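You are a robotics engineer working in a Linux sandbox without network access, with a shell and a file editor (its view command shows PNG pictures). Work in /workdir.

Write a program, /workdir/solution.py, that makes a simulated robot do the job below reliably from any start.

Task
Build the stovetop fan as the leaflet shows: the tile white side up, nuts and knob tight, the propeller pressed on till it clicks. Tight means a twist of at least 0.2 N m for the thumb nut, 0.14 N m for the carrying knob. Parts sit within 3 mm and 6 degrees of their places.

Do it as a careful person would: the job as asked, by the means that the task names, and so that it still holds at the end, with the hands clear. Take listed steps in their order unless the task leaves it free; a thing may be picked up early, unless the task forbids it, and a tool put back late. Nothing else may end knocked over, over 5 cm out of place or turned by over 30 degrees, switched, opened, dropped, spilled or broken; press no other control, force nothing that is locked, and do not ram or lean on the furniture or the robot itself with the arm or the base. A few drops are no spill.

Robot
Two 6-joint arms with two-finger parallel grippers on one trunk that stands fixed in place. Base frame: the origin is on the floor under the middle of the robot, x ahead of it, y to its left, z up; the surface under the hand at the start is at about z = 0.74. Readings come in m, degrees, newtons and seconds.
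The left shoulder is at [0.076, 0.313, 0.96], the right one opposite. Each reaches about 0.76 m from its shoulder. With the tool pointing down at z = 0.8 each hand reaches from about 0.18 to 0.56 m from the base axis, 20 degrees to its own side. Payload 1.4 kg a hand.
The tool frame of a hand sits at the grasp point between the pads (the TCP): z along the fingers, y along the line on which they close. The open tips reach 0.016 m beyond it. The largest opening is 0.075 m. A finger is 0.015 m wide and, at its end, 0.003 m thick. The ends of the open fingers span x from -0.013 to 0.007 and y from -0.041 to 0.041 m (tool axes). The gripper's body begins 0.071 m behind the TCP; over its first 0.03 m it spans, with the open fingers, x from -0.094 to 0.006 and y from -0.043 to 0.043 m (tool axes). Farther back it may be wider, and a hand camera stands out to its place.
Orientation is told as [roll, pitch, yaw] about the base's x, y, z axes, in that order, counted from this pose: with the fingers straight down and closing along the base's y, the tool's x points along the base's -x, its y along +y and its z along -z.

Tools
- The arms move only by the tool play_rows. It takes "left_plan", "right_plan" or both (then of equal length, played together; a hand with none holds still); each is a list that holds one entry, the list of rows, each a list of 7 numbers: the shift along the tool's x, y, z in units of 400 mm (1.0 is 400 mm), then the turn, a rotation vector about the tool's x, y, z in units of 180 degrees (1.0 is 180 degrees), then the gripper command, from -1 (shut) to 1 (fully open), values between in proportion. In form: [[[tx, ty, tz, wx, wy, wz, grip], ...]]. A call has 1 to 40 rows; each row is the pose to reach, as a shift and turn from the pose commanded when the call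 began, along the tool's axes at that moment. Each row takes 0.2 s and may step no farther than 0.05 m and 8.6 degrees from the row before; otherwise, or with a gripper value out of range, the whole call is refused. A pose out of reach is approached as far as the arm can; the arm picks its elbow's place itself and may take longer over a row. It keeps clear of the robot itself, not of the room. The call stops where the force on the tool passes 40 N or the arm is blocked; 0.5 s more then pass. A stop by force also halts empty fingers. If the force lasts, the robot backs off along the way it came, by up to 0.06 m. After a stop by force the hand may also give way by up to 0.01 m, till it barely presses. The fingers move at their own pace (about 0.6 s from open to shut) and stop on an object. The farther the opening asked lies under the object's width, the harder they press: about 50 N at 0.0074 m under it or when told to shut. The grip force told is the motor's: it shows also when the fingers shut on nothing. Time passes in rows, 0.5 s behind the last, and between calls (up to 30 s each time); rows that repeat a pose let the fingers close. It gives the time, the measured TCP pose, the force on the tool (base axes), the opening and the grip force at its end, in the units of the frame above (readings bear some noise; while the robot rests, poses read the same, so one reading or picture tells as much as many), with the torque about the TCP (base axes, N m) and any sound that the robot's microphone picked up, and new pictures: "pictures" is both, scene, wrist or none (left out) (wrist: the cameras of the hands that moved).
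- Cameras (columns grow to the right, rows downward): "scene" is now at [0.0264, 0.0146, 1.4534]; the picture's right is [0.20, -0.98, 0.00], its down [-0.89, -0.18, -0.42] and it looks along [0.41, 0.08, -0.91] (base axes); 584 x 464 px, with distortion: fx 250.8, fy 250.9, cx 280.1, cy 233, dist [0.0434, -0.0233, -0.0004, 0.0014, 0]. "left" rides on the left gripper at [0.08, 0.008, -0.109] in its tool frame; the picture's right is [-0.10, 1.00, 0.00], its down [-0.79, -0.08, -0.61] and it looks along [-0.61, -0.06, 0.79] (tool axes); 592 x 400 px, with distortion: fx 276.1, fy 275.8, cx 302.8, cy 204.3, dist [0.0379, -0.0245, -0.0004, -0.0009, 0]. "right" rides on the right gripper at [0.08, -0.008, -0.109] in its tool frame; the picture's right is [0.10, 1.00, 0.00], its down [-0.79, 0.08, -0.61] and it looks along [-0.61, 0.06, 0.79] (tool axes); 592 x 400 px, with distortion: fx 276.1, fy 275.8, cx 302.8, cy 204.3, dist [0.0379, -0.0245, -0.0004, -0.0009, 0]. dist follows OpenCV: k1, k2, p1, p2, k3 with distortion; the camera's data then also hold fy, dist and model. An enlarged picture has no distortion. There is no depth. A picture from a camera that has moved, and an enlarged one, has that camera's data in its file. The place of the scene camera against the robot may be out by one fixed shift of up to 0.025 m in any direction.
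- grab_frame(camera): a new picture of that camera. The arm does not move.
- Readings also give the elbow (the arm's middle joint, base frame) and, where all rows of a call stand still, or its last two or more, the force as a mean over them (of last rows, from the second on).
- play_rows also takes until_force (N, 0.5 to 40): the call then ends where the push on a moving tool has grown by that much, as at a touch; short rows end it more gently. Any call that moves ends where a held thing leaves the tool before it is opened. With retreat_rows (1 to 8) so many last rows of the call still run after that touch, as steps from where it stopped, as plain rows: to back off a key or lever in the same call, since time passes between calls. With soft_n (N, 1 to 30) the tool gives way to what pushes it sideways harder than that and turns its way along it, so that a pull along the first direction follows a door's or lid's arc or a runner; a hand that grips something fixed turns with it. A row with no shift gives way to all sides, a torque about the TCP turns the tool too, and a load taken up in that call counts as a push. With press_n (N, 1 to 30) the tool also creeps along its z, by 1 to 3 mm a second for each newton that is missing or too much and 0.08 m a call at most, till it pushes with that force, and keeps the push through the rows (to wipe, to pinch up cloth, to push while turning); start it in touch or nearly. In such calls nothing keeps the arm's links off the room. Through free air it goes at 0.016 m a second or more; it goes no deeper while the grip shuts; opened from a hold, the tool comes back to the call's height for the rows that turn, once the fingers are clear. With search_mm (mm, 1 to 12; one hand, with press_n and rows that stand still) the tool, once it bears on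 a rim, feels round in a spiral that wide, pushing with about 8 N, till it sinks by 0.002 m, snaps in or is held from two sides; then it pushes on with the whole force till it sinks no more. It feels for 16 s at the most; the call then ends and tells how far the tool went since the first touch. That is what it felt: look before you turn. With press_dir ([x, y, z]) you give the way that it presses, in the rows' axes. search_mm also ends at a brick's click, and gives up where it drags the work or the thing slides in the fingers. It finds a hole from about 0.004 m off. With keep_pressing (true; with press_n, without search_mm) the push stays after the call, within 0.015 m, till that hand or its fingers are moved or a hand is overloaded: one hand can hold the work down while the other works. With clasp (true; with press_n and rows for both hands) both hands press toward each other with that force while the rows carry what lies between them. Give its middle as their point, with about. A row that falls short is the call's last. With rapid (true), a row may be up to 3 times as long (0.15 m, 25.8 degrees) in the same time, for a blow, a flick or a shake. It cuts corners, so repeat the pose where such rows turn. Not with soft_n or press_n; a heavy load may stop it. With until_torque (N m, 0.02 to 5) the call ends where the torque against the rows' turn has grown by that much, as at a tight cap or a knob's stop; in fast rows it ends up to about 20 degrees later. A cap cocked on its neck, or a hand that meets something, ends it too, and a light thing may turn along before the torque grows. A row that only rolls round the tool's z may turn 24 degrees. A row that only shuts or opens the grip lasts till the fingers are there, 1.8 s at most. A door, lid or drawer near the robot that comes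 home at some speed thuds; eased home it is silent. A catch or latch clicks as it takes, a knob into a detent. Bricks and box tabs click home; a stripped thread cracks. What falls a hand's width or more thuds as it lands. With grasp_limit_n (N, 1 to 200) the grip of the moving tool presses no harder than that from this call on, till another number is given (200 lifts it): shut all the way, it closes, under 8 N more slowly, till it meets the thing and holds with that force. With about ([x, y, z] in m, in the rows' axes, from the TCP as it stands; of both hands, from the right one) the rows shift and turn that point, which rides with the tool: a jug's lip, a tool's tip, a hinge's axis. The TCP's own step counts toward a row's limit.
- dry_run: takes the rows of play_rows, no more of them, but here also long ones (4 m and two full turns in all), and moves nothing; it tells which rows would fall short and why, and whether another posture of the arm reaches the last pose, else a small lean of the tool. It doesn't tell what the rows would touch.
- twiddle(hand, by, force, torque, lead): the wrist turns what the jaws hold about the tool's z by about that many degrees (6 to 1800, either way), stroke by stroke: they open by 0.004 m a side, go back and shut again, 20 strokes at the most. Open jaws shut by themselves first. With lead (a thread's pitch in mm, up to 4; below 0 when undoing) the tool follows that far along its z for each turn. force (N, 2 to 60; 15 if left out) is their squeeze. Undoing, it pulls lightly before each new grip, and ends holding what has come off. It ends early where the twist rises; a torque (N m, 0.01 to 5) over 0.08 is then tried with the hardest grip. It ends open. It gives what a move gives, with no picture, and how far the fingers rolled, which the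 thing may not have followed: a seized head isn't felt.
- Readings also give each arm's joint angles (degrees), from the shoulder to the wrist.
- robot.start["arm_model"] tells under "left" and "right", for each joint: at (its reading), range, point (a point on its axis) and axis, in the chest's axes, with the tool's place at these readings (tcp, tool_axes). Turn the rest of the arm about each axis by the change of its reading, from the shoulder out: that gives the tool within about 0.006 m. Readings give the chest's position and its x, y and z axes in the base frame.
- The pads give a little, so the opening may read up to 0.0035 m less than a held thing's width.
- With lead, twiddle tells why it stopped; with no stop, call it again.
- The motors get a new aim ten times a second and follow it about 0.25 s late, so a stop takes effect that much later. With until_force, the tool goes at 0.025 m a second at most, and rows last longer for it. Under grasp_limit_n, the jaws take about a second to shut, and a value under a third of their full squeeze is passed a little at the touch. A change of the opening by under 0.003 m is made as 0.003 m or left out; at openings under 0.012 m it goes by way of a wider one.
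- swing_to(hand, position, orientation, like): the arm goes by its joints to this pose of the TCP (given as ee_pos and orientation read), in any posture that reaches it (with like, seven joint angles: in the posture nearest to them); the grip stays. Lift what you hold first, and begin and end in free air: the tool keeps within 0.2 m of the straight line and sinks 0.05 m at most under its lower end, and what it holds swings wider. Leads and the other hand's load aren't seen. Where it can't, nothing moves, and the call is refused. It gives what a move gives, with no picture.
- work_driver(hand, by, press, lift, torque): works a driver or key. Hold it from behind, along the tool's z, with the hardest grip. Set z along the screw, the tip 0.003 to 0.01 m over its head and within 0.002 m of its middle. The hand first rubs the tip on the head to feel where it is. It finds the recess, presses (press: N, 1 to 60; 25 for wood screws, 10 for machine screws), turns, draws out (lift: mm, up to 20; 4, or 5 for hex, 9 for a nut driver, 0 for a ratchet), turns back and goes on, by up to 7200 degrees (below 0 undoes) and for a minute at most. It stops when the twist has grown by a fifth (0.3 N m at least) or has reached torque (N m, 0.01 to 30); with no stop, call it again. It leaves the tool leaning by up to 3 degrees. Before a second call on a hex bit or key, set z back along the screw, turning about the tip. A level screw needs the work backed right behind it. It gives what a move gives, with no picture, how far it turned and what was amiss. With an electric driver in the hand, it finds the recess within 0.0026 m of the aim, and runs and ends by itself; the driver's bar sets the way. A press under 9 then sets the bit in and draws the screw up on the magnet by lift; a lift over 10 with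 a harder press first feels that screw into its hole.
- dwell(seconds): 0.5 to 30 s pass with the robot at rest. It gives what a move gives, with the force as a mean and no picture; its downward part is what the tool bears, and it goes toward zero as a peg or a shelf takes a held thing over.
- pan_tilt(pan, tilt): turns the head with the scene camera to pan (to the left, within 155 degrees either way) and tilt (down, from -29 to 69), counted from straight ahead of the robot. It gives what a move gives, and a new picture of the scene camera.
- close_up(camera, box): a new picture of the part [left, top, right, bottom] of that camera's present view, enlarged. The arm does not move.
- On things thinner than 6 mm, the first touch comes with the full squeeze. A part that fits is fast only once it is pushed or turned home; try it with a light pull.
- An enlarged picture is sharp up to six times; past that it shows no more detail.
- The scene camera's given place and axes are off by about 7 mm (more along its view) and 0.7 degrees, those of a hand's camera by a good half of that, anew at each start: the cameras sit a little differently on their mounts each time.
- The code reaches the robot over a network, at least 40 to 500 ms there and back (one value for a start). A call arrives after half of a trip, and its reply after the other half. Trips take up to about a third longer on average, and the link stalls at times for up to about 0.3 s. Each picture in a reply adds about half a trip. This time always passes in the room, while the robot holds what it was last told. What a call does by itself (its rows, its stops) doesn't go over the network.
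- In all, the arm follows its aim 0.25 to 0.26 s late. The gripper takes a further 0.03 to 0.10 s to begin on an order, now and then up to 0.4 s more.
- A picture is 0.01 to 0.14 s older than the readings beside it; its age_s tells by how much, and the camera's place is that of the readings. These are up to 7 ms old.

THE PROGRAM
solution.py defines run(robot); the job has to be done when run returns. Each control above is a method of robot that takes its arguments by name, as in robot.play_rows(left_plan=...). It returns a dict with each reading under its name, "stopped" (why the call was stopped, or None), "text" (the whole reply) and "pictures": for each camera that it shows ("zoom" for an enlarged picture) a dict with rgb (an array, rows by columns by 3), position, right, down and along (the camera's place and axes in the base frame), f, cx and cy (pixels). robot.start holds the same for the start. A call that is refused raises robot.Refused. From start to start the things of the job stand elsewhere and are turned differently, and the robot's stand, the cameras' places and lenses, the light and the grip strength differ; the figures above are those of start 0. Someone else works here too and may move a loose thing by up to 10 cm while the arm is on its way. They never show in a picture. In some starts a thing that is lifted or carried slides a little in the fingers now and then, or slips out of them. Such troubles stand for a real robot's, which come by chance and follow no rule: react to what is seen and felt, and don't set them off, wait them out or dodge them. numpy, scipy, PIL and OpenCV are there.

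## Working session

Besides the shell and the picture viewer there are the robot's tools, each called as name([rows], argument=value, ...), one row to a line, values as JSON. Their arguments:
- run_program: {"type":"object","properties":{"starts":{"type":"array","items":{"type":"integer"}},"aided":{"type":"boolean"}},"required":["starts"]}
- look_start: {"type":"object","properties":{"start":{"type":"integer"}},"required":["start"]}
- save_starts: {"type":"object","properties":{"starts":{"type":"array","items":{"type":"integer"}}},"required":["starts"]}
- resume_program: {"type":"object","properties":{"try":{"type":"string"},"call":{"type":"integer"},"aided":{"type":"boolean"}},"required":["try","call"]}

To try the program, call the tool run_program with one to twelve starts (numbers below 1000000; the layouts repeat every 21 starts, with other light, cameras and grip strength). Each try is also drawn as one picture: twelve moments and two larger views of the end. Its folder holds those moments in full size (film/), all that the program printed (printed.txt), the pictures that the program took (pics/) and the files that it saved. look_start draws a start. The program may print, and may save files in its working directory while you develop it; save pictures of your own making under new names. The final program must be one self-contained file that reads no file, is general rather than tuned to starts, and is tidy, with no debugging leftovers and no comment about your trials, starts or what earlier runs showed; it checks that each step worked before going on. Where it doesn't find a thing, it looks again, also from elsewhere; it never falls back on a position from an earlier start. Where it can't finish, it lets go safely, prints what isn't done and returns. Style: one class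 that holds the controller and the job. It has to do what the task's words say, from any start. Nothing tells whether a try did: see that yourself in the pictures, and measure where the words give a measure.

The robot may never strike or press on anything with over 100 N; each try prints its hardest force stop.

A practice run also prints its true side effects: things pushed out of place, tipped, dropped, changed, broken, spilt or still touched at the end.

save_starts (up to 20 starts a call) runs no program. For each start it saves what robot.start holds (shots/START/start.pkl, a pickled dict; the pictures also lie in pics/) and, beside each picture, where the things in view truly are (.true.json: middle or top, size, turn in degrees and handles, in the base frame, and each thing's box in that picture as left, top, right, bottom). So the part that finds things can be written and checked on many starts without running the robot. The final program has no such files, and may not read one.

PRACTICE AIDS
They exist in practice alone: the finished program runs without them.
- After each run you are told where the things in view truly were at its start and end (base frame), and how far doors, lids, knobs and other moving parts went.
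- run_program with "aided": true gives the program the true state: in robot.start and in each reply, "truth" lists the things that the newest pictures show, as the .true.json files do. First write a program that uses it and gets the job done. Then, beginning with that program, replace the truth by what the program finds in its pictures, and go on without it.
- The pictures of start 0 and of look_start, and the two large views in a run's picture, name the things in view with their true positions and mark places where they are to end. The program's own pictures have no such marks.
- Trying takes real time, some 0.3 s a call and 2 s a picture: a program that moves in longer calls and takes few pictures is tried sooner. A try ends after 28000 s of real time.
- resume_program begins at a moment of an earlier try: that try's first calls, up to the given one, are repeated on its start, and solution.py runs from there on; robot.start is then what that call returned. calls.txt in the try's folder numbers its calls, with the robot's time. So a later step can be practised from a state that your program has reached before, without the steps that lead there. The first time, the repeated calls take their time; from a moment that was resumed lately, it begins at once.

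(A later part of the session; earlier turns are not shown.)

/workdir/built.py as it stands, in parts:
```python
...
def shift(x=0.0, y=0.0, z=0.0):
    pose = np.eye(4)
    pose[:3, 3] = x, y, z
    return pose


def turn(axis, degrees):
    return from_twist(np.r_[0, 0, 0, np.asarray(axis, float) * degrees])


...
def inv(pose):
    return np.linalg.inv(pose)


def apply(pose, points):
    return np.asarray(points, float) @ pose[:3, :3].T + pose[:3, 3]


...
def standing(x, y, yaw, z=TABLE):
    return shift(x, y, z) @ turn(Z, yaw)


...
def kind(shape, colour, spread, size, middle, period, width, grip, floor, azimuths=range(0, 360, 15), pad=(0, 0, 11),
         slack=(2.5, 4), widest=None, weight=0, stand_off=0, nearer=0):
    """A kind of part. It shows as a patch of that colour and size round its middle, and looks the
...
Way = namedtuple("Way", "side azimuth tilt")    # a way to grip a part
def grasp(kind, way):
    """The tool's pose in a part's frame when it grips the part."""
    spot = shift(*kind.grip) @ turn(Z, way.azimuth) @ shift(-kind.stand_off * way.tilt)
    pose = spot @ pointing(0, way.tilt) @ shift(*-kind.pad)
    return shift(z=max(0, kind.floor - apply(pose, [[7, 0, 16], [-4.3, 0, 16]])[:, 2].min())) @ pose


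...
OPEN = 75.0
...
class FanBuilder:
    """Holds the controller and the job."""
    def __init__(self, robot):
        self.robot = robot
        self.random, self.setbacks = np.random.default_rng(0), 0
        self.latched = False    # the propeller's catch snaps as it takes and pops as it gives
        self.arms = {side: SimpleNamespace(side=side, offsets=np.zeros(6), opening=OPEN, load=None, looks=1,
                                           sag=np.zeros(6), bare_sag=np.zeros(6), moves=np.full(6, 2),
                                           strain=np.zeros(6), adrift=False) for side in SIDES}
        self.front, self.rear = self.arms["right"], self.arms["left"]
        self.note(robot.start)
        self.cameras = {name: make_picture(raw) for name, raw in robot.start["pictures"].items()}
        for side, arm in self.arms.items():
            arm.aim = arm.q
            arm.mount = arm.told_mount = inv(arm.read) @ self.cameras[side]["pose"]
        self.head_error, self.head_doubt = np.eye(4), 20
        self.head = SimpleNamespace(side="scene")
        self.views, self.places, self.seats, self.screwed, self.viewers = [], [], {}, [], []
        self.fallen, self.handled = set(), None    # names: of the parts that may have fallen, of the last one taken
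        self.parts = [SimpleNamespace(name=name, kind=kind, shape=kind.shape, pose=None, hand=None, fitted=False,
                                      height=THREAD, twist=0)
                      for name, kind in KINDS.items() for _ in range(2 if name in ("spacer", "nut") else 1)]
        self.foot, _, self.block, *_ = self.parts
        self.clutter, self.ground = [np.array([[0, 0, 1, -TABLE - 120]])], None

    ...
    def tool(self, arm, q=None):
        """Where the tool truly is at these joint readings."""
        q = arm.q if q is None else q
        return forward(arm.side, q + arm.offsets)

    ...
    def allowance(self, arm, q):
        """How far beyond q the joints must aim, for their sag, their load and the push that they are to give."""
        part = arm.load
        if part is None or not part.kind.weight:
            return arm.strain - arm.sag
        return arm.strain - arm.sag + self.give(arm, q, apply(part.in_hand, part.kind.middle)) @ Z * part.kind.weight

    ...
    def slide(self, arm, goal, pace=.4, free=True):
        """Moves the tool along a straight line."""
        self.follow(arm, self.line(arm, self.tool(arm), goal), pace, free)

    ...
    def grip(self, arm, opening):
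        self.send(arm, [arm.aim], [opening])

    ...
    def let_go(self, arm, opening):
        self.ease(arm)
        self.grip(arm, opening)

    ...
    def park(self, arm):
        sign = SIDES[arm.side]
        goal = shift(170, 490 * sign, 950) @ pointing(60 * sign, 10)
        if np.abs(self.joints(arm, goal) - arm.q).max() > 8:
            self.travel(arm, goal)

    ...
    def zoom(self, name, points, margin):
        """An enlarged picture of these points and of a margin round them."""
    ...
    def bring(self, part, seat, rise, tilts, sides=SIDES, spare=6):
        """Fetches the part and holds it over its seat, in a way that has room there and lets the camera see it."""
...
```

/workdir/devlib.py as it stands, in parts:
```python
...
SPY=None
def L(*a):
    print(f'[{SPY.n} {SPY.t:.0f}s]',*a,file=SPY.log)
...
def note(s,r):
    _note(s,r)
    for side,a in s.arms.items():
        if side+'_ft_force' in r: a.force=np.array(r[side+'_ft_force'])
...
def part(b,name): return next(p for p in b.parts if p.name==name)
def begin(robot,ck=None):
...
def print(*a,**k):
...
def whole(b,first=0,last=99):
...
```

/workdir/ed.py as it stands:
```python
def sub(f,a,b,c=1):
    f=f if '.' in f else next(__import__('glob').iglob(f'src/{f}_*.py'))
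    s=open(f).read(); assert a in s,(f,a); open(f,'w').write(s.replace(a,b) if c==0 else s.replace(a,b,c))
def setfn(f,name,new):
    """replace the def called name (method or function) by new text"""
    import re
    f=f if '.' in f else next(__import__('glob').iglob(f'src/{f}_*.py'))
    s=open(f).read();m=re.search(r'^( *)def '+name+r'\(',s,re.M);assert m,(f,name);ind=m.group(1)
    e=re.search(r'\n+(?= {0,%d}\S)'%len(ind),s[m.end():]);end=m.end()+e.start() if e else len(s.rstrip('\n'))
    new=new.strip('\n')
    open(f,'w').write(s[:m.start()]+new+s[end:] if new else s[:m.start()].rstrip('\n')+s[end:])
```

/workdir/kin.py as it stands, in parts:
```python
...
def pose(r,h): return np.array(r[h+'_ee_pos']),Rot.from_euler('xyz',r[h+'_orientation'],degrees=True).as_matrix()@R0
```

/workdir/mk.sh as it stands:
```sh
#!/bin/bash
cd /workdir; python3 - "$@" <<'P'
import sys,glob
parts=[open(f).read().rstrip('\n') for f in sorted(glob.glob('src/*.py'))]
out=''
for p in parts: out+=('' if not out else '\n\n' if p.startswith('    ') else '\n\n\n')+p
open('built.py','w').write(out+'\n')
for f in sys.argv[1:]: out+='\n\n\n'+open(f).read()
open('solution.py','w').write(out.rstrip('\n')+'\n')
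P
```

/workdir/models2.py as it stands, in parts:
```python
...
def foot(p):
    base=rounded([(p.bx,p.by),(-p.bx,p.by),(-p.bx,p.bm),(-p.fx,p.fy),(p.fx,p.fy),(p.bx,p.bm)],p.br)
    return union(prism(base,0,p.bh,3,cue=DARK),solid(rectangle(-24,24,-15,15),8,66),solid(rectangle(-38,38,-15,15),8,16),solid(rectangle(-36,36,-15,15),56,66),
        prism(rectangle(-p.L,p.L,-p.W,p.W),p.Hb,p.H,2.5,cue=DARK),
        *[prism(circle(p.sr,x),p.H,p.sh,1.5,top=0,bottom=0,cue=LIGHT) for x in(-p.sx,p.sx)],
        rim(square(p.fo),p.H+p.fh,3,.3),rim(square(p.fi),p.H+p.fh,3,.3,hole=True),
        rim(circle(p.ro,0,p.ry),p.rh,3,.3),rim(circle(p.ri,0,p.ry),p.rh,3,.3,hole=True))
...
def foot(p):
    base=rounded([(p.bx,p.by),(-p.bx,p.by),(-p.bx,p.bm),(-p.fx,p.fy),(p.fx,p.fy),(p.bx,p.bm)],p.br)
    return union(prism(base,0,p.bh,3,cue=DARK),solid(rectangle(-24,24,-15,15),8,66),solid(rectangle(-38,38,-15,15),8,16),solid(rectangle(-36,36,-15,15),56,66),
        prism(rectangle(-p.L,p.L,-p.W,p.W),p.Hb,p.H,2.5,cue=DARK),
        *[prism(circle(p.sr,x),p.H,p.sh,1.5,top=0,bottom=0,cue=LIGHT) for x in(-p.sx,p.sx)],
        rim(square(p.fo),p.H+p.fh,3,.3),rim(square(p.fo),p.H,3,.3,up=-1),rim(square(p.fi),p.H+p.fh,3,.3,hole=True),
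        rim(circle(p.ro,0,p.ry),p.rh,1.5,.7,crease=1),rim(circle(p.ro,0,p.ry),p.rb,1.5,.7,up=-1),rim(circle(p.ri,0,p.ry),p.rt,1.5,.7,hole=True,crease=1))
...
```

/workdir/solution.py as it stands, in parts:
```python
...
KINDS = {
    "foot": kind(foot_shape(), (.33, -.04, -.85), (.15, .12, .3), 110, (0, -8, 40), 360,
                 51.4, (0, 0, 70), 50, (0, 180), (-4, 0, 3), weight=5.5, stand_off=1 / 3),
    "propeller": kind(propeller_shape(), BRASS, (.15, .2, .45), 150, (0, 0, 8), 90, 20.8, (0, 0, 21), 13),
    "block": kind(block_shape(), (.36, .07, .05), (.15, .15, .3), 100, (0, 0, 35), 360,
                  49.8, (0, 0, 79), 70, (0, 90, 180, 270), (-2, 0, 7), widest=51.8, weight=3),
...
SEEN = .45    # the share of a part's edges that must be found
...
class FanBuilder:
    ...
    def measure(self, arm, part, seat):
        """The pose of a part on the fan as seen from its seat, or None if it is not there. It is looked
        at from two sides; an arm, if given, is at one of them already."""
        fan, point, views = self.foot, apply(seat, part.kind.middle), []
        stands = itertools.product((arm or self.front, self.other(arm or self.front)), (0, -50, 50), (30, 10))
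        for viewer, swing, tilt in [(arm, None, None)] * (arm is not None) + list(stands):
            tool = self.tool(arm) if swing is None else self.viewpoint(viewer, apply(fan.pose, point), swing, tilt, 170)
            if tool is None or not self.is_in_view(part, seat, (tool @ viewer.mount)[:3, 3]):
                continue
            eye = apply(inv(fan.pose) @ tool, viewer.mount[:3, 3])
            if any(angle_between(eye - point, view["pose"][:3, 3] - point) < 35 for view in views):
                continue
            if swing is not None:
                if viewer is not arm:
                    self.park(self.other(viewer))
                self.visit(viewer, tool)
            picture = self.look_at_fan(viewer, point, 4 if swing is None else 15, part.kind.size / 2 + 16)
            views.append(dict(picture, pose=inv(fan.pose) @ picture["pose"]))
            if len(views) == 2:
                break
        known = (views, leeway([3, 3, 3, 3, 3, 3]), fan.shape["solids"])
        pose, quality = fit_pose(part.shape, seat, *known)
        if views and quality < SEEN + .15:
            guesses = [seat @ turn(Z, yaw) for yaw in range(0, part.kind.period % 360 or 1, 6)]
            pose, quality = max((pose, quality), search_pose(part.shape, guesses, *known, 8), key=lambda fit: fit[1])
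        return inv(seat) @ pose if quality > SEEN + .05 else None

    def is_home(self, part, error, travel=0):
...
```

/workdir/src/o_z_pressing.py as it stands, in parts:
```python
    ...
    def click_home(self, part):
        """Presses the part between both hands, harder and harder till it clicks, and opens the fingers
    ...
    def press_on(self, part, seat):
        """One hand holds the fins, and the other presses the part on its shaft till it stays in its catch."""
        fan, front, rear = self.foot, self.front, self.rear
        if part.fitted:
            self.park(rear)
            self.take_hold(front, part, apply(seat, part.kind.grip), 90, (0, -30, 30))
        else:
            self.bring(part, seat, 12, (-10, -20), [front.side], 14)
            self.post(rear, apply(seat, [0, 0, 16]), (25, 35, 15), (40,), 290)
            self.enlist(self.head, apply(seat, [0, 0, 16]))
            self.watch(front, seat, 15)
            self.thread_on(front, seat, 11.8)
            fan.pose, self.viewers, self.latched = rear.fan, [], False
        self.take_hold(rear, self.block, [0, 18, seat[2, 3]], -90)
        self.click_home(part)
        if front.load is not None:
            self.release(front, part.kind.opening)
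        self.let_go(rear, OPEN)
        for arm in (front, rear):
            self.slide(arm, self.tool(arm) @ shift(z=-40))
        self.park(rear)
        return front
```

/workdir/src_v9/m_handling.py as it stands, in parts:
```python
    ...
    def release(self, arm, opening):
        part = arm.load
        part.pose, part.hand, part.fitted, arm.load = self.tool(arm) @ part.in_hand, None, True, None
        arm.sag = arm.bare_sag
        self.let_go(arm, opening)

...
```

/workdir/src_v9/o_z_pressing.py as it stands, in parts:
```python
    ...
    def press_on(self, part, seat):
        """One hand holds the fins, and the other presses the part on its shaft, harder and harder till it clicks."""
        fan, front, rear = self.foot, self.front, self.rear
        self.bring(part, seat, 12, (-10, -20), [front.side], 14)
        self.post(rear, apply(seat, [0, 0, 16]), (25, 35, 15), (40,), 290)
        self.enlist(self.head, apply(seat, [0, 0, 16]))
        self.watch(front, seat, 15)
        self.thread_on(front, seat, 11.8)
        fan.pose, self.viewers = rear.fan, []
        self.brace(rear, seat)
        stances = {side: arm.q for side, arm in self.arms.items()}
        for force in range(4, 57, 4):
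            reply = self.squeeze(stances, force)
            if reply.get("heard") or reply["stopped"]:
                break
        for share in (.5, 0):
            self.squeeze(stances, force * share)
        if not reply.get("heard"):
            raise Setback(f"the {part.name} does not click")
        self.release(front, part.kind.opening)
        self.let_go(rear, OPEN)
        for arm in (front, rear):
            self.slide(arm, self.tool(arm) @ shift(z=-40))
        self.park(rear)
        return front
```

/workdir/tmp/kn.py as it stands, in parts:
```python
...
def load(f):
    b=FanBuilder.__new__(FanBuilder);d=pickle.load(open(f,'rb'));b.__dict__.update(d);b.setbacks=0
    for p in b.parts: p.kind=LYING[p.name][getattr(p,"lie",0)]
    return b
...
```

```bash
cd /workdir; python3 - <<'P'
from ed import *
sub('o_z', '''        else:
            self.bring(part, seat, 12''', '''        else:
            self.latched = False
            self.bring(part, seat, 12''')
sub('o_z', 'fan.pose, self.viewers, self.latched = rear.fan, [], False', 'fan.pose, self.viewers = rear.fan, []')
P
sed -n 98,120p src/o_z_pressing.py; grep -n "def release" -A16 src/m_handling.py
cat > dev_p.py <<'P'
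MODE='A'
def shot(b,tag):
    p=b.zoom('scene',apply(b.foot.pose,[[0,-62,138]]),32);cv2.imwrite(f'x{SPY.n:04d}_{tag}.jpg',p['image'][:,:,::-1].clip(0,255).astype(np.uint8))
def search(b,p):
    raise KeyboardInterrupt
FanBuilder.search=search
@guarded
def run(robot):
    b=begin(robot,'074_start37/s11.pkl');SPY.n=1466;b.note(robot.start)
    KD0=[k for k in pickle.load(open('/workdir/runs/074_start37/kd.pkl','rb')) if k[0]<=1466]
    b.foot.pose=standing(375.65,39.13,-8.4);b.foot.pose[2,3]=739.1
    seat=b.seats["motor"] @ shift(0, -31.5, 15) @ turn(X, 90)
    for a in b.arms.values(): a.aim=a.q+b.allowance(a,a.q)
    b.front.aim=KD0[-1][2];b.rear.opening=0
    p=part(b,'propeller');p.pose=b.foot.pose@seat@turn(Z,27);p.hand=b.front;b.front.load=p;b.front.opening=p.kind.opening
    p.in_hand=inv(b.tool(b.front))@p.pose;p.way=Way('right',90,-10);p.hold=grasp(p.kind,p.way);b.handled='propeller'
    L('start',b.front.width,b.rear.width,b.latched)
    shot(b,'popped')
    try:
        if MODE=='A':
            b.grip(b.front,0);L('width',b.front.width);b.click_home(p);shot(b,'again')
        b.release(b.front,p.kind.opening);b.let_go(b.rear,OPEN)
        for a in (b.front,b.rear): b.slide(a,b.tool(a)@shift(z=-40))
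        b.park(b.rear)
        whole(b,12)
    except KeyboardInterrupt: print('gave up')
P
./mk.sh devlib.py dev_p.py
```

```text
    def press_on(self, part, seat):
        """One hand holds the fins, and the other presses the part on its shaft till it stays in its catch."""
        fan, front, rear = self.foot, self.front, self.rear
        if part.fitted:
            self.park(rear)
            self.take_hold(front, part, apply(seat, part.kind.grip), 90, (0, -30, 30))
        else:
            self.latched = False
            self.bring(part, seat, 12, (-10, -20), [front.side], 14)
            self.post(rear, apply(seat, [0, 0, 16]), (25, 35, 15), (40,), 290)
            self.enlist(self.head, apply(seat, [0, 0, 16]))
            self.watch(front, seat, 15)
            self.thread_on(front, seat, 11.8)
            fan.pose, self.viewers = rear.fan, []
        self.take_hold(rear, self.block, [0, 18, seat[2, 3]], -90)
        self.click_home(part)
        if front.load is not None:
            self.release(front, part.kind.opening)
        self.let_go(rear, OPEN)
        for arm in (front, rear):
            self.slide(arm, self.tool(arm) @ shift(z=-40))
        self.park(rear)
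        return front
248:    def release(self, arm, opening):
249-        part = arm.load
250-        part.pose, part.hand, part.fitted, arm.load = self.tool(arm) @ part.in_hand, None, True, None
251-        arm.sag = arm.bare_sag
252-        self.let_go(arm, opening)
253-
254-    def withdraw(self, arm):
255-        self.slide(arm, backed(self.tool(arm)))
256-
257-    def set_up_foot(self):
258-        """Clears the building site and stands the foot on it."""
259-        for part in self.parts[1:] * 3:
260-            if part.pose is not None and self.in_site(part, self.resting(part)):
261-                self.hop(part)
262-        self.make_ready(self.foot)
263-        self.fetch(self.foot, self.usable(self.foot, SITE, self.ways(self.foot), 8, 100))
264-        self.put(self.foot, SITE)
```

resume_program(try="074_start37", call=1466, aided=true)

```text
start 37: the program ran to its end; ended at 2678 s after 135 calls; force stops 0; side effects: none; picture: runs/080_start37/film.png
truly, at the start (base frame, m): fan foot middle [0.412, 0.128, 0.791], turned -35.0 degrees; round thermometer middle [0.457, 0.362, 0.747], turned 119.0 degrees; thermo tile middle [0.762, 0.379, 0.745], turned -59.0 degrees; finned block middle [0.62, 0.158, 0.79], turned 179.0 degrees; fan motor middle [0.401, -0.014, 0.755], turned -62.0 degrees; insulating spacer middle [0.664, 0.273, 0.745], turned -164.0 degrees; insulating spacer middle [0.533, 0.353, 0.745], turned -90.0 degrees; thumb nut middle [0.458, -0.09, 0.747], turned 153.0 degrees; thumb nut middle [0.531, -0.249, 0.747], turned 81.0 degrees; carrying knob middle [0.5, 0.5, 0.754], turned -60.0 degrees; propeller middle [0.728, -0.3, 0.755], turned -96.0 degrees
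truly, at the end (base frame, m): fan foot middle [0.325, 0.005, 0.791], turned -45.0 degrees; round thermometer middle [0.297, -0.023, 0.755], turned 105.0 degrees; thermo tile middle [0.337, 0.018, 0.819], turned -136.0 degrees; finned block middle [0.336, 0.015, 0.874], turned -46.0 degrees; fan motor middle [0.304, -0.017, 0.878], turned -46.0 degrees; insulating spacer middle [0.295, 0.061, 0.819], turned 159.0 degrees; thumb nut middle [0.296, 0.06, 0.838], turned 101.0 degrees; thumb nut middle [0.38, -0.025, 0.838], turned 175.0 degrees; carrying knob middle [0.338, 0.017, 0.93], turned -135.0 degrees; propeller middle [0.287, -0.034, 0.877], turned -38.0 degrees
DONE
```

```bash
cd /workdir; grep -v "  fit \|    mv \|WATCH" runs/080_start37/log.txt | cut -c1-220 | head -60; grep "fit propeller" runs/080_start37/log.txt | cut -c1-160; ls runs/080_start37
```

```text
[1466 0s] start 50.6 47.7 False
[1468 2450s] width 20.5
[1468 2450s] CLICK_HOME propeller
[1469 2453s] SQUEEZE 4 None [-1.6 -2.5  1.2] [-0.1  1.5  2.5] [-38.1   2.9 102.2]
[1470 2455s] SQUEEZE 8 None [-1.6 -5.8  1.3] [1.8 6.9 3.1] [-37.3   3.  101.1]
[1471 2458s] SQUEEZE 12 None [-1.8 -8.6 -0.9] [3.  9.5 3.3] [-36.7   3.1 100.3]
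[1472 2461s] SQUEEZE 16 None [ -3.6 -11.5   0. ] [-1.  11.3  2.1] [-36.3   3.5  99.3]
[1473 2464s] SQUEEZE 20 None [ -4.7 -15.5   0.3] [ 1.  16.4  3.1] [-35.5   3.9  98.4]
[1474 2466s] ODD play_rows {'heard': 'snap'}
[1474 2466s] SQUEEZE 24 snap [ -4.8 -19.3   2.3] [ 3.8 20.   3.3] [-35.    4.1  97.6]
[1475 2469s] SQUEEZE 12.0 None [-2.9 -9.2  1.5] [ 1.6 11.4  4.4] [-37.    3.3 100.1]
[1476 2472s] SQUEEZE 0 None [-0.8  1.3  0.2] [-1.1  0.1  3.8] [-39.6   2.7 104.8]
[1486 2490s] STEP 12 the propeller and the last checks cpu 2
[1486 2490s] REVIEW propeller
[1493 2506s] MEASURE propeller [ 0.35 -1.36 -0.78  1.73 -0.68 14.88]
[1499 2524s] MEASURE propeller [-0.28 -0.6  -0.76  1.52 -1.    0.26]
[1499 2524s] RETIGHTEN
[1554 2601s] TIGHTEN right 7 (0.43,) 0.48 T [0.46 0.51] fan [345.4   18.38] -44.5 hand [  0.07   0.16   0.1  -30.3 ]
[1588 2645s] TIGHTEN right 8 (0.43,) 0.44 T [0.45 0.43] fan [339.73  17.38] -44.4 hand [ -1.02  -0.3    0.16 -33.69]
[1596 2663s] MEASURE propeller [-0.01 -1.39 -0.83  1.51 -0.8  -0.09]
[1597 2663s] TRUE the propeller and the last checks [0.325, 0.005, 0.791] -45.0 therm 0,-58,15 y150 t0 | tile -1,-1,79 y-91 t0 | block 1,-4,134 y-1 t0 | motor 1,-49,138 y-1 t92 | space -61,-0,79 y-156 t0 | nut -59,-0,98 
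[1597 2663s] checkpoint s12
[1597 2663s] DONE cpu 43
[1601 2677s] TRUE end [0.325, 0.005, 0.791] -45.0 therm 0,-58,15 y150 t0 | tile -1,-1,79 y-91 t0 | block 1,-4,134 y-1 t0 | motor 1,-49,138 y-1 t92 | space -61,-0,79 y-156 t0 | nut -59,-0,98 y146 t0 | nut 60,-1,98 y-140 t
[1493 2506s]   fit propeller q=0.34 at [ -0.72 -57.38 136.95] yaw 1.8 tilt 90.0 d [-0.84 -1.65  0.05 -0.    1.99  2.41]
[1493 2506s]   fit propeller q=0.59 at [  0.48 -56.56 137.24] yaw -1.1 tilt 91.8 d [ -0.65  -1.24  -0.78   1.38  -1.26 -27.12]
[1499 2524s]   fit propeller q=0.63 at [  0.01 -56.58 137.95] yaw -1.2 tilt 91.7 d [-0.28 -0.6  -0.76  1.52 -1.    0.26]
[1596 2663s]   fit propeller q=0.57 at [  0.47 -56.52 137.26] yaw -1.0 tilt 91.7 d [-0.02 -1.38 -0.82  1.51 -0.81 -0.09]
[1596 2663s]   fit propeller q=0.57 at [  0.47 -56.51 137.25] yaw -1.0 tilt 91.7 d [ -0.94  -1.02  -0.83   1.14  -1.32 -42.09]
calls.txt
film
film.png
fits
fits.pkl
kd.pkl
log.txt
mv.pkl
pics
printed.txt
s12.pkl
solution.py
x1467_popped.jpg
x1479_again.jpg
```

```bash
cd /workdir; sed -i "s/^MODE='A'/MODE='B'/" dev_p.py; ./mk.sh devlib.py dev_p.py
```

```text
(no output)
```

resume_program(try="074_start37", call=1466, aided=true)

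```text
start 37: the program ran to its end; ended at 2736 s after 173 calls; force stops 0; side effects: none; picture: runs/081_start37/film.png
truly, at the start (base frame, m): fan foot middle [0.412, 0.128, 0.791], turned -35.0 degrees; round thermometer middle [0.457, 0.362, 0.747], turned 119.0 degrees; thermo tile middle [0.762, 0.379, 0.745], turned -59.0 degrees; finned block middle [0.62, 0.158, 0.79], turned 179.0 degrees; fan motor middle [0.401, -0.014, 0.755], turned -62.0 degrees; insulating spacer middle [0.664, 0.273, 0.745], turned -164.0 degrees; insulating spacer middle [0.533, 0.353, 0.745], turned -90.0 degrees; thumb nut middle [0.458, -0.09, 0.747], turned 153.0 degrees; thumb nut middle [0.531, -0.249, 0.747], turned 81.0 degrees; carrying knob middle [0.5, 0.5, 0.754], turned -60.0 degrees; propeller middle [0.728, -0.3, 0.755], turned -96.0 degrees
truly, at the end (base frame, m): fan foot middle [0.329, 0.0, 0.791], turned -45.0 degrees; round thermometer middle [0.301, -0.028, 0.755], turned 105.0 degrees; thermo tile middle [0.341, 0.013, 0.819], turned -135.0 degrees; finned block middle [0.34, 0.01, 0.874], turned -45.0 degrees; fan motor middle [0.308, -0.022, 0.878], turned -45.0 degrees; insulating spacer middle [0.299, 0.056, 0.819], turned 160.0 degrees; insulating spacer middle [0.383, -0.03, 0.819], turned 54.0 degrees; thumb nut middle [0.299, 0.055, 0.838], turned 102.0 degrees; thumb nut middle [0.384, -0.03, 0.838], turned 175.0 degrees; carrying knob middle [0.342, 0.012, 0.93], turned -135.0 degrees; propeller middle [0.291, -0.038, 0.877], turned -33.0 degrees
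DONE
```

```bash
cd /workdir; ./mk.sh; grep -v "  fit \|    mv \|WATCH" runs/081_start37/log.txt | cut -c1-220 | head -60; grep "fit propeller" runs/081_start37/log.txt | cut -c1-160
```

```text
[1466 0s] start 50.6 47.7 False
[1474 2465s] STEP 12 the propeller and the last checks cpu 1
[1474 2465s] REVIEW propeller
[1481 2480s] MEASURE propeller [-0.09 -1.65 -0.17  2.14 -0.05  8.81]
[1481 2480s] TAKE_HOLD propeller
[1495 2507s] TAKE_HOLD block
[1515 2532s] CLICK_HOME propeller
[1516 2535s] SQUEEZE 4 None [ 0.9 -0.5  0.5] [-2.1  1.   2. ] [-39.2   4.7 103.3]
[1517 2538s] SQUEEZE 8 None [ 0.4 -2.6  0.3] [0.1 4.8 2.4] [-38.1   4.4 101. ]
[1518 2541s] SQUEEZE 12 None [ 0.3 -8.2 -1.3] [0.6 7.5 2.5] [-37.5   4.3 100. ]
[1519 2543s] SQUEEZE 16 None [ -1.3 -11.5  -0.7] [ 0.4 10.   1.3] [-36.9   4.6  99.2]
[1520 2546s] SQUEEZE 20 None [ -1.4 -16.7  -1. ] [-0.5 15.5  1.2] [-36.3   5.   98.2]
[1521 2549s] SQUEEZE 24 None [ -1.9 -18.4  -0.6] [-1.1 18.3  3.4] [-35.7   5.2  97. ]
[1522 2551s] SQUEEZE 28 None [ -2.8 -20.6  -0.3] [-1.3 20.8  0.7] [-35.    5.1  95.9]
[1523 2554s] ODD play_rows {'heard': 'snap'}
[1523 2554s] SQUEEZE 32 snap [ -4.9 -25.2  -0.1] [ 1.1 22.3  0.9] [-34.9   5.   94.1]
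[1524 2557s] SQUEEZE 16.0 None [ -2.1 -13.3  -0.4] [-0.2 11.5  1.6] [-37.6   5.   97.4]
[1525 2559s] SQUEEZE 0 None [-1.7 -0.7  0.4] [0.9 0.5 3.2] [-40.7   4.7 103.7]
[1538 2585s] MEASURE propeller [ 0.07 -0.91 -0.18  1.79 -0.75  0.37]
[1538 2585s] RETIGHTEN
[1589 2656s] TIGHTEN right 7 (0.43,) 0.45 T [0.51] fan [348.82  12.89] -44.9 hand [  0.07   0.03   0.23 -30.85]
[1626 2702s] TIGHTEN right 8 (0.43,) 0.45 T [0.44 0.47] fan [344.76  11.38] -44.6 hand [ -0.9    1.22  -0.85 -34.22]
[1634 2722s] MEASURE propeller [ 0.15 -1.38 -0.92  0.51 -1.81 90.02]
[1635 2722s] TRUE the propeller and the last checks [0.329, 0.0, 0.791] -45.0 therm -0,-58,15 y150 t0 | tile -1,-1,79 y-90 t0 | block 1,-4,134 y0 t0 | motor 1,-49,138 y0 t92 | space -61,-0,79 y-155 t0 | space 59,-2,79 y9
[1635 2722s] checkpoint s12
[1635 2722s] DONE cpu 46
[1639 2736s] TRUE end [0.329, 0.0, 0.791] -45.0 therm -0,-58,15 y150 t0 | tile -1,-1,79 y-90 t0 | block 1,-4,134 y0 t0 | motor 1,-49,138 y0 t92 | space -61,-0,79 y-155 t0 | space 59,-2,79 y99 t0 | nut -60,-1,98 y147 t0 |
[1481 2480s]   fit propeller q=0.59 at [  0.03 -57.16 136.95] yaw -0.4 tilt 92.1 d [-0.09 -1.65 -0.17  2.14 -0.05  8.81]
[1481 2480s]   fit propeller q=0.59 at [  0.03 -57.17 136.95] yaw -0.4 tilt 92.1 d [ -1.17  -1.16  -0.17   2.01  -0.82 -33.17]
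[1538 2585s]   fit propeller q=0.61 at [  0.33 -57.16 137.72] yaw -0.9 tilt 91.9 d [ 0.07 -0.91 -0.18  1.79 -0.75  0.37]
[1634 2722s]   fit propeller q=0.58 at [  0.49 -56.42 137.26] yaw -1.0 tilt 91.6 d [ 0.14 -1.38 -0.92  1.48 -0.84  0.03]
[1634 2722s]   fit propeller q=0.58 at [  0.49 -56.42 137.26] yaw -170.9 tilt 91.6 d [-0.81 -1.12 -0.92 -0.16 -1.74 48.02]
```

```bash
cd /workdir; ./mk.sh; cmp solution.py built.py && echo clean; python3 -c "import ast;t=ast.parse(open('solution.py').read());print([n.name for n in t.body if isinstance(n,ast.ClassDef)])"; wc -l solution.py; awk 'length>120' solution.py | wc -l; grep -n "open(\|pickle\|imwrite\|truth\|/workdir\|print(" solution.py; python3 -m pyflakes solution.py 2>&1 | head; cp solution.py final_v10.py; rm -rf src_v10; cp -r src src_v10; grep -n "def is_seated" -A10 solution.py; grep -h "fit propeller" runs/07[0-4]_start*/log.txt | wc -l
```

```text
clean
['Setback', 'FanBuilder']
2190 solution.py
0
2015:            print(f"setback: the {part.name} has left its catch")
2170:                print(f"setback: {setback}")
2186:        print("not done: " + ", ".join(left) if left else "the fan is built")
python3.13: No module named pyflakes
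376:def is_seated(kind, error, travel=0):
377-    """Whether a part that is this far off its seat sits in it; it may be higher or lower by the travel."""
378-    (x, y, z), (shifted, tilted) = error[:3, 3], kind.slack
379-    return np.linalg.norm([x, y, max(0, abs(z) - travel)]) < shifted and angle_between(error[:3, 2], Z) < tilted
380-
381-
382-# ---------------------------------------------------------------- seeing
383-
384-def camera_pose(raw):
385-    pose = shift(*np.asarray(raw["position"]) * 1000)
386-    pose[:3, :3] = Rotation.from_matrix(np.array([raw["right"], raw["down"], raw["along"]], float).T).as_matrix()
2655
```

```bash
cd /workdir; python3 - <<'P'
import glob,re
qs=[]
for f in sorted(glob.glob('runs/0[6-8]*_start*/log.txt')):
    L=open(f).read().split('\n')
    for i,l in enumerate(L):
        if 'MEASURE propeller' in l:
            n=l.split()[0];q=[float(re.search(r'q=([\d.]+)',x).group(1)) for x in L[max(0,i-3):i] if 'fit propeller' in x and x.split()[0]==n]
            qs.append((max(q) if q else None,f.split('/')[1],l.split('propeller')[1]))
print(len(qs));
for q in sorted(qs,key=lambda q:q[0] or 0)[:10]: print(q)
P
```

```text
55
(0.19, '078_start37', ' None')
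(0.2, '078_start37', ' None')
(0.2, '078_start37', ' None')
(0.2, '078_start37', ' None')
(0.21, '078_start37', ' None')
(0.21, '078_start37', ' None')
(0.22, '078_start37', ' None')
(0.52, '071_start11', ' [ 0.63  0.49 -0.97 -0.06  1.65  0.41]')
(0.54, '071_start6', ' [-0.25  1.12 -0.93 -1.3   1.58 90.48]')
(0.54, '073_start23', ' [ 0.76 -0.53  0.85  0.42  1.95  1.41]')
```

```bash
cd /workdir; python3 - <<'P'
import glob,re,collections
import numpy as np
D=collections.defaultdict(list)
for f in sorted(glob.glob('runs/0[6-8]*_start*/log.txt')):
    L=open(f).read().split('\n')
    for i,l in enumerate(L):
        m=re.search(r'MEASURE (\w+)',l)
        if m:
            n=l.split()[0];q=[float(re.search(r'q=([\d.]+)',x).group(1)) for x in L[max(0,i-3):i] if 'fit '+m.group(1) in x and x.split()[0]==n]
            if q: D[m.group(1),'None' in l].append(max(q))
for k in sorted(D): print(k,len(D[k]),sorted(D[k])[:8],'...',sorted(D[k])[-5:])
import solution as S
for n,k in S.KINDS.items(): print(n,k.size,k.slack)
P
```

```text
('block', False) 57 [0.61, 0.68, 0.68, 0.69, 0.69, 0.7, 0.7, 0.7] ... [0.8, 0.8, 0.8, 0.8, 0.81]
('block', True) 7 [0.17, 0.18, 0.19, 0.19, 0.19, 0.21, 0.21] ... [0.19, 0.19, 0.19, 0.21, 0.21]
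('knob', False) 105 [0.59, 0.61, 0.62, 0.62, 0.63, 0.63, 0.64, 0.64] ... [0.79, 0.8, 0.8, 0.81, 0.81]
('knob', True) 2 [0.16, 0.18] ... [0.16, 0.18]
('motor', False) 48 [0.66, 0.7, 0.71, 0.74, 0.74, 0.74, 0.74, 0.74] ... [0.82, 0.83, 0.83, 0.83, 0.84]
('motor', True) 1 [0.49] ... [0.49]
('nut', False) 209 [0.52, 0.54, 0.55, 0.56, 0.56, 0.57, 0.59, 0.59] ... [0.78, 0.78, 0.78, 0.78, 0.78]
('nut', True) 9 [0.22, 0.24, 0.24, 0.25, 0.28, 0.29, 0.31, 0.35] ... [0.28, 0.29, 0.31, 0.35, 0.37]
('propeller', False) 48 [0.52, 0.54, 0.54, 0.54, 0.55, 0.55, 0.56, 0.56] ... [0.64, 0.65, 0.67, 0.67, 0.67]
('propeller', True) 7 [0.19, 0.2, 0.2, 0.2, 0.21, 0.21, 0.22] ... [0.2, 0.2, 0.21, 0.21, 0.22]
('spacer', False) 125 [0.6, 0.6, 0.6, 0.6, 0.63, 0.64, 0.65, 0.66] ... [0.88, 0.88, 0.88, 0.88, 0.88]
('thermometer', False) 75 [0.51, 0.56, 0.57, 0.58, 0.58, 0.58, 0.59, 0.6] ... [0.69, 0.69, 0.7, 0.71, 0.71]
('thermometer', True) 2 [0.26, 0.49] ... [0.26, 0.49]
('tile', False) 92 [0.7, 0.71, 0.71, 0.74, 0.75, 0.76, 0.77, 0.78] ... [0.91, 0.91, 0.91, 0.91, 0.91]
foot 110 (2.5, 4)
propeller 150 (2.5, 4)
block 100 (2.5, 4)
motor 34 (2.5, 4)
tile 40 (2.3, 2.5)
thermometer 34 (2.5, 4)
knob 32 (2.8, 9)
spacer 22 (2.5, 4)
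nut 27 (2.8, 9)
```

```bash
cd /workdir; python3 - <<'P'
from ed import *
sub('n', '''        return inv(seat) @ pose if quality > SEEN + .05 else None
''', '''        enough = SEEN + (.05 if part.kind.size < 120 else -.05)    # a large part's edges hardly match by chance
        return inv(seat) @ pose if quality > enough else None
''')
P
./mk.sh; diff final_v10.py solution.py; awk 'length>120' solution.py | wc -l; python3 -c "import solution"; cp solution.py final_v10.py; rm -rf src_v10; cp -r src src_v10
```

```text
1810c1810,1811
<         return inv(seat) @ pose if quality > SEEN + .05 else None
---
>         enough = SEEN + (.05 if part.kind.size < 120 else -.05)    # a large part's edges hardly match by chance
>         return inv(seat) @ pose if quality > enough else None
0
```

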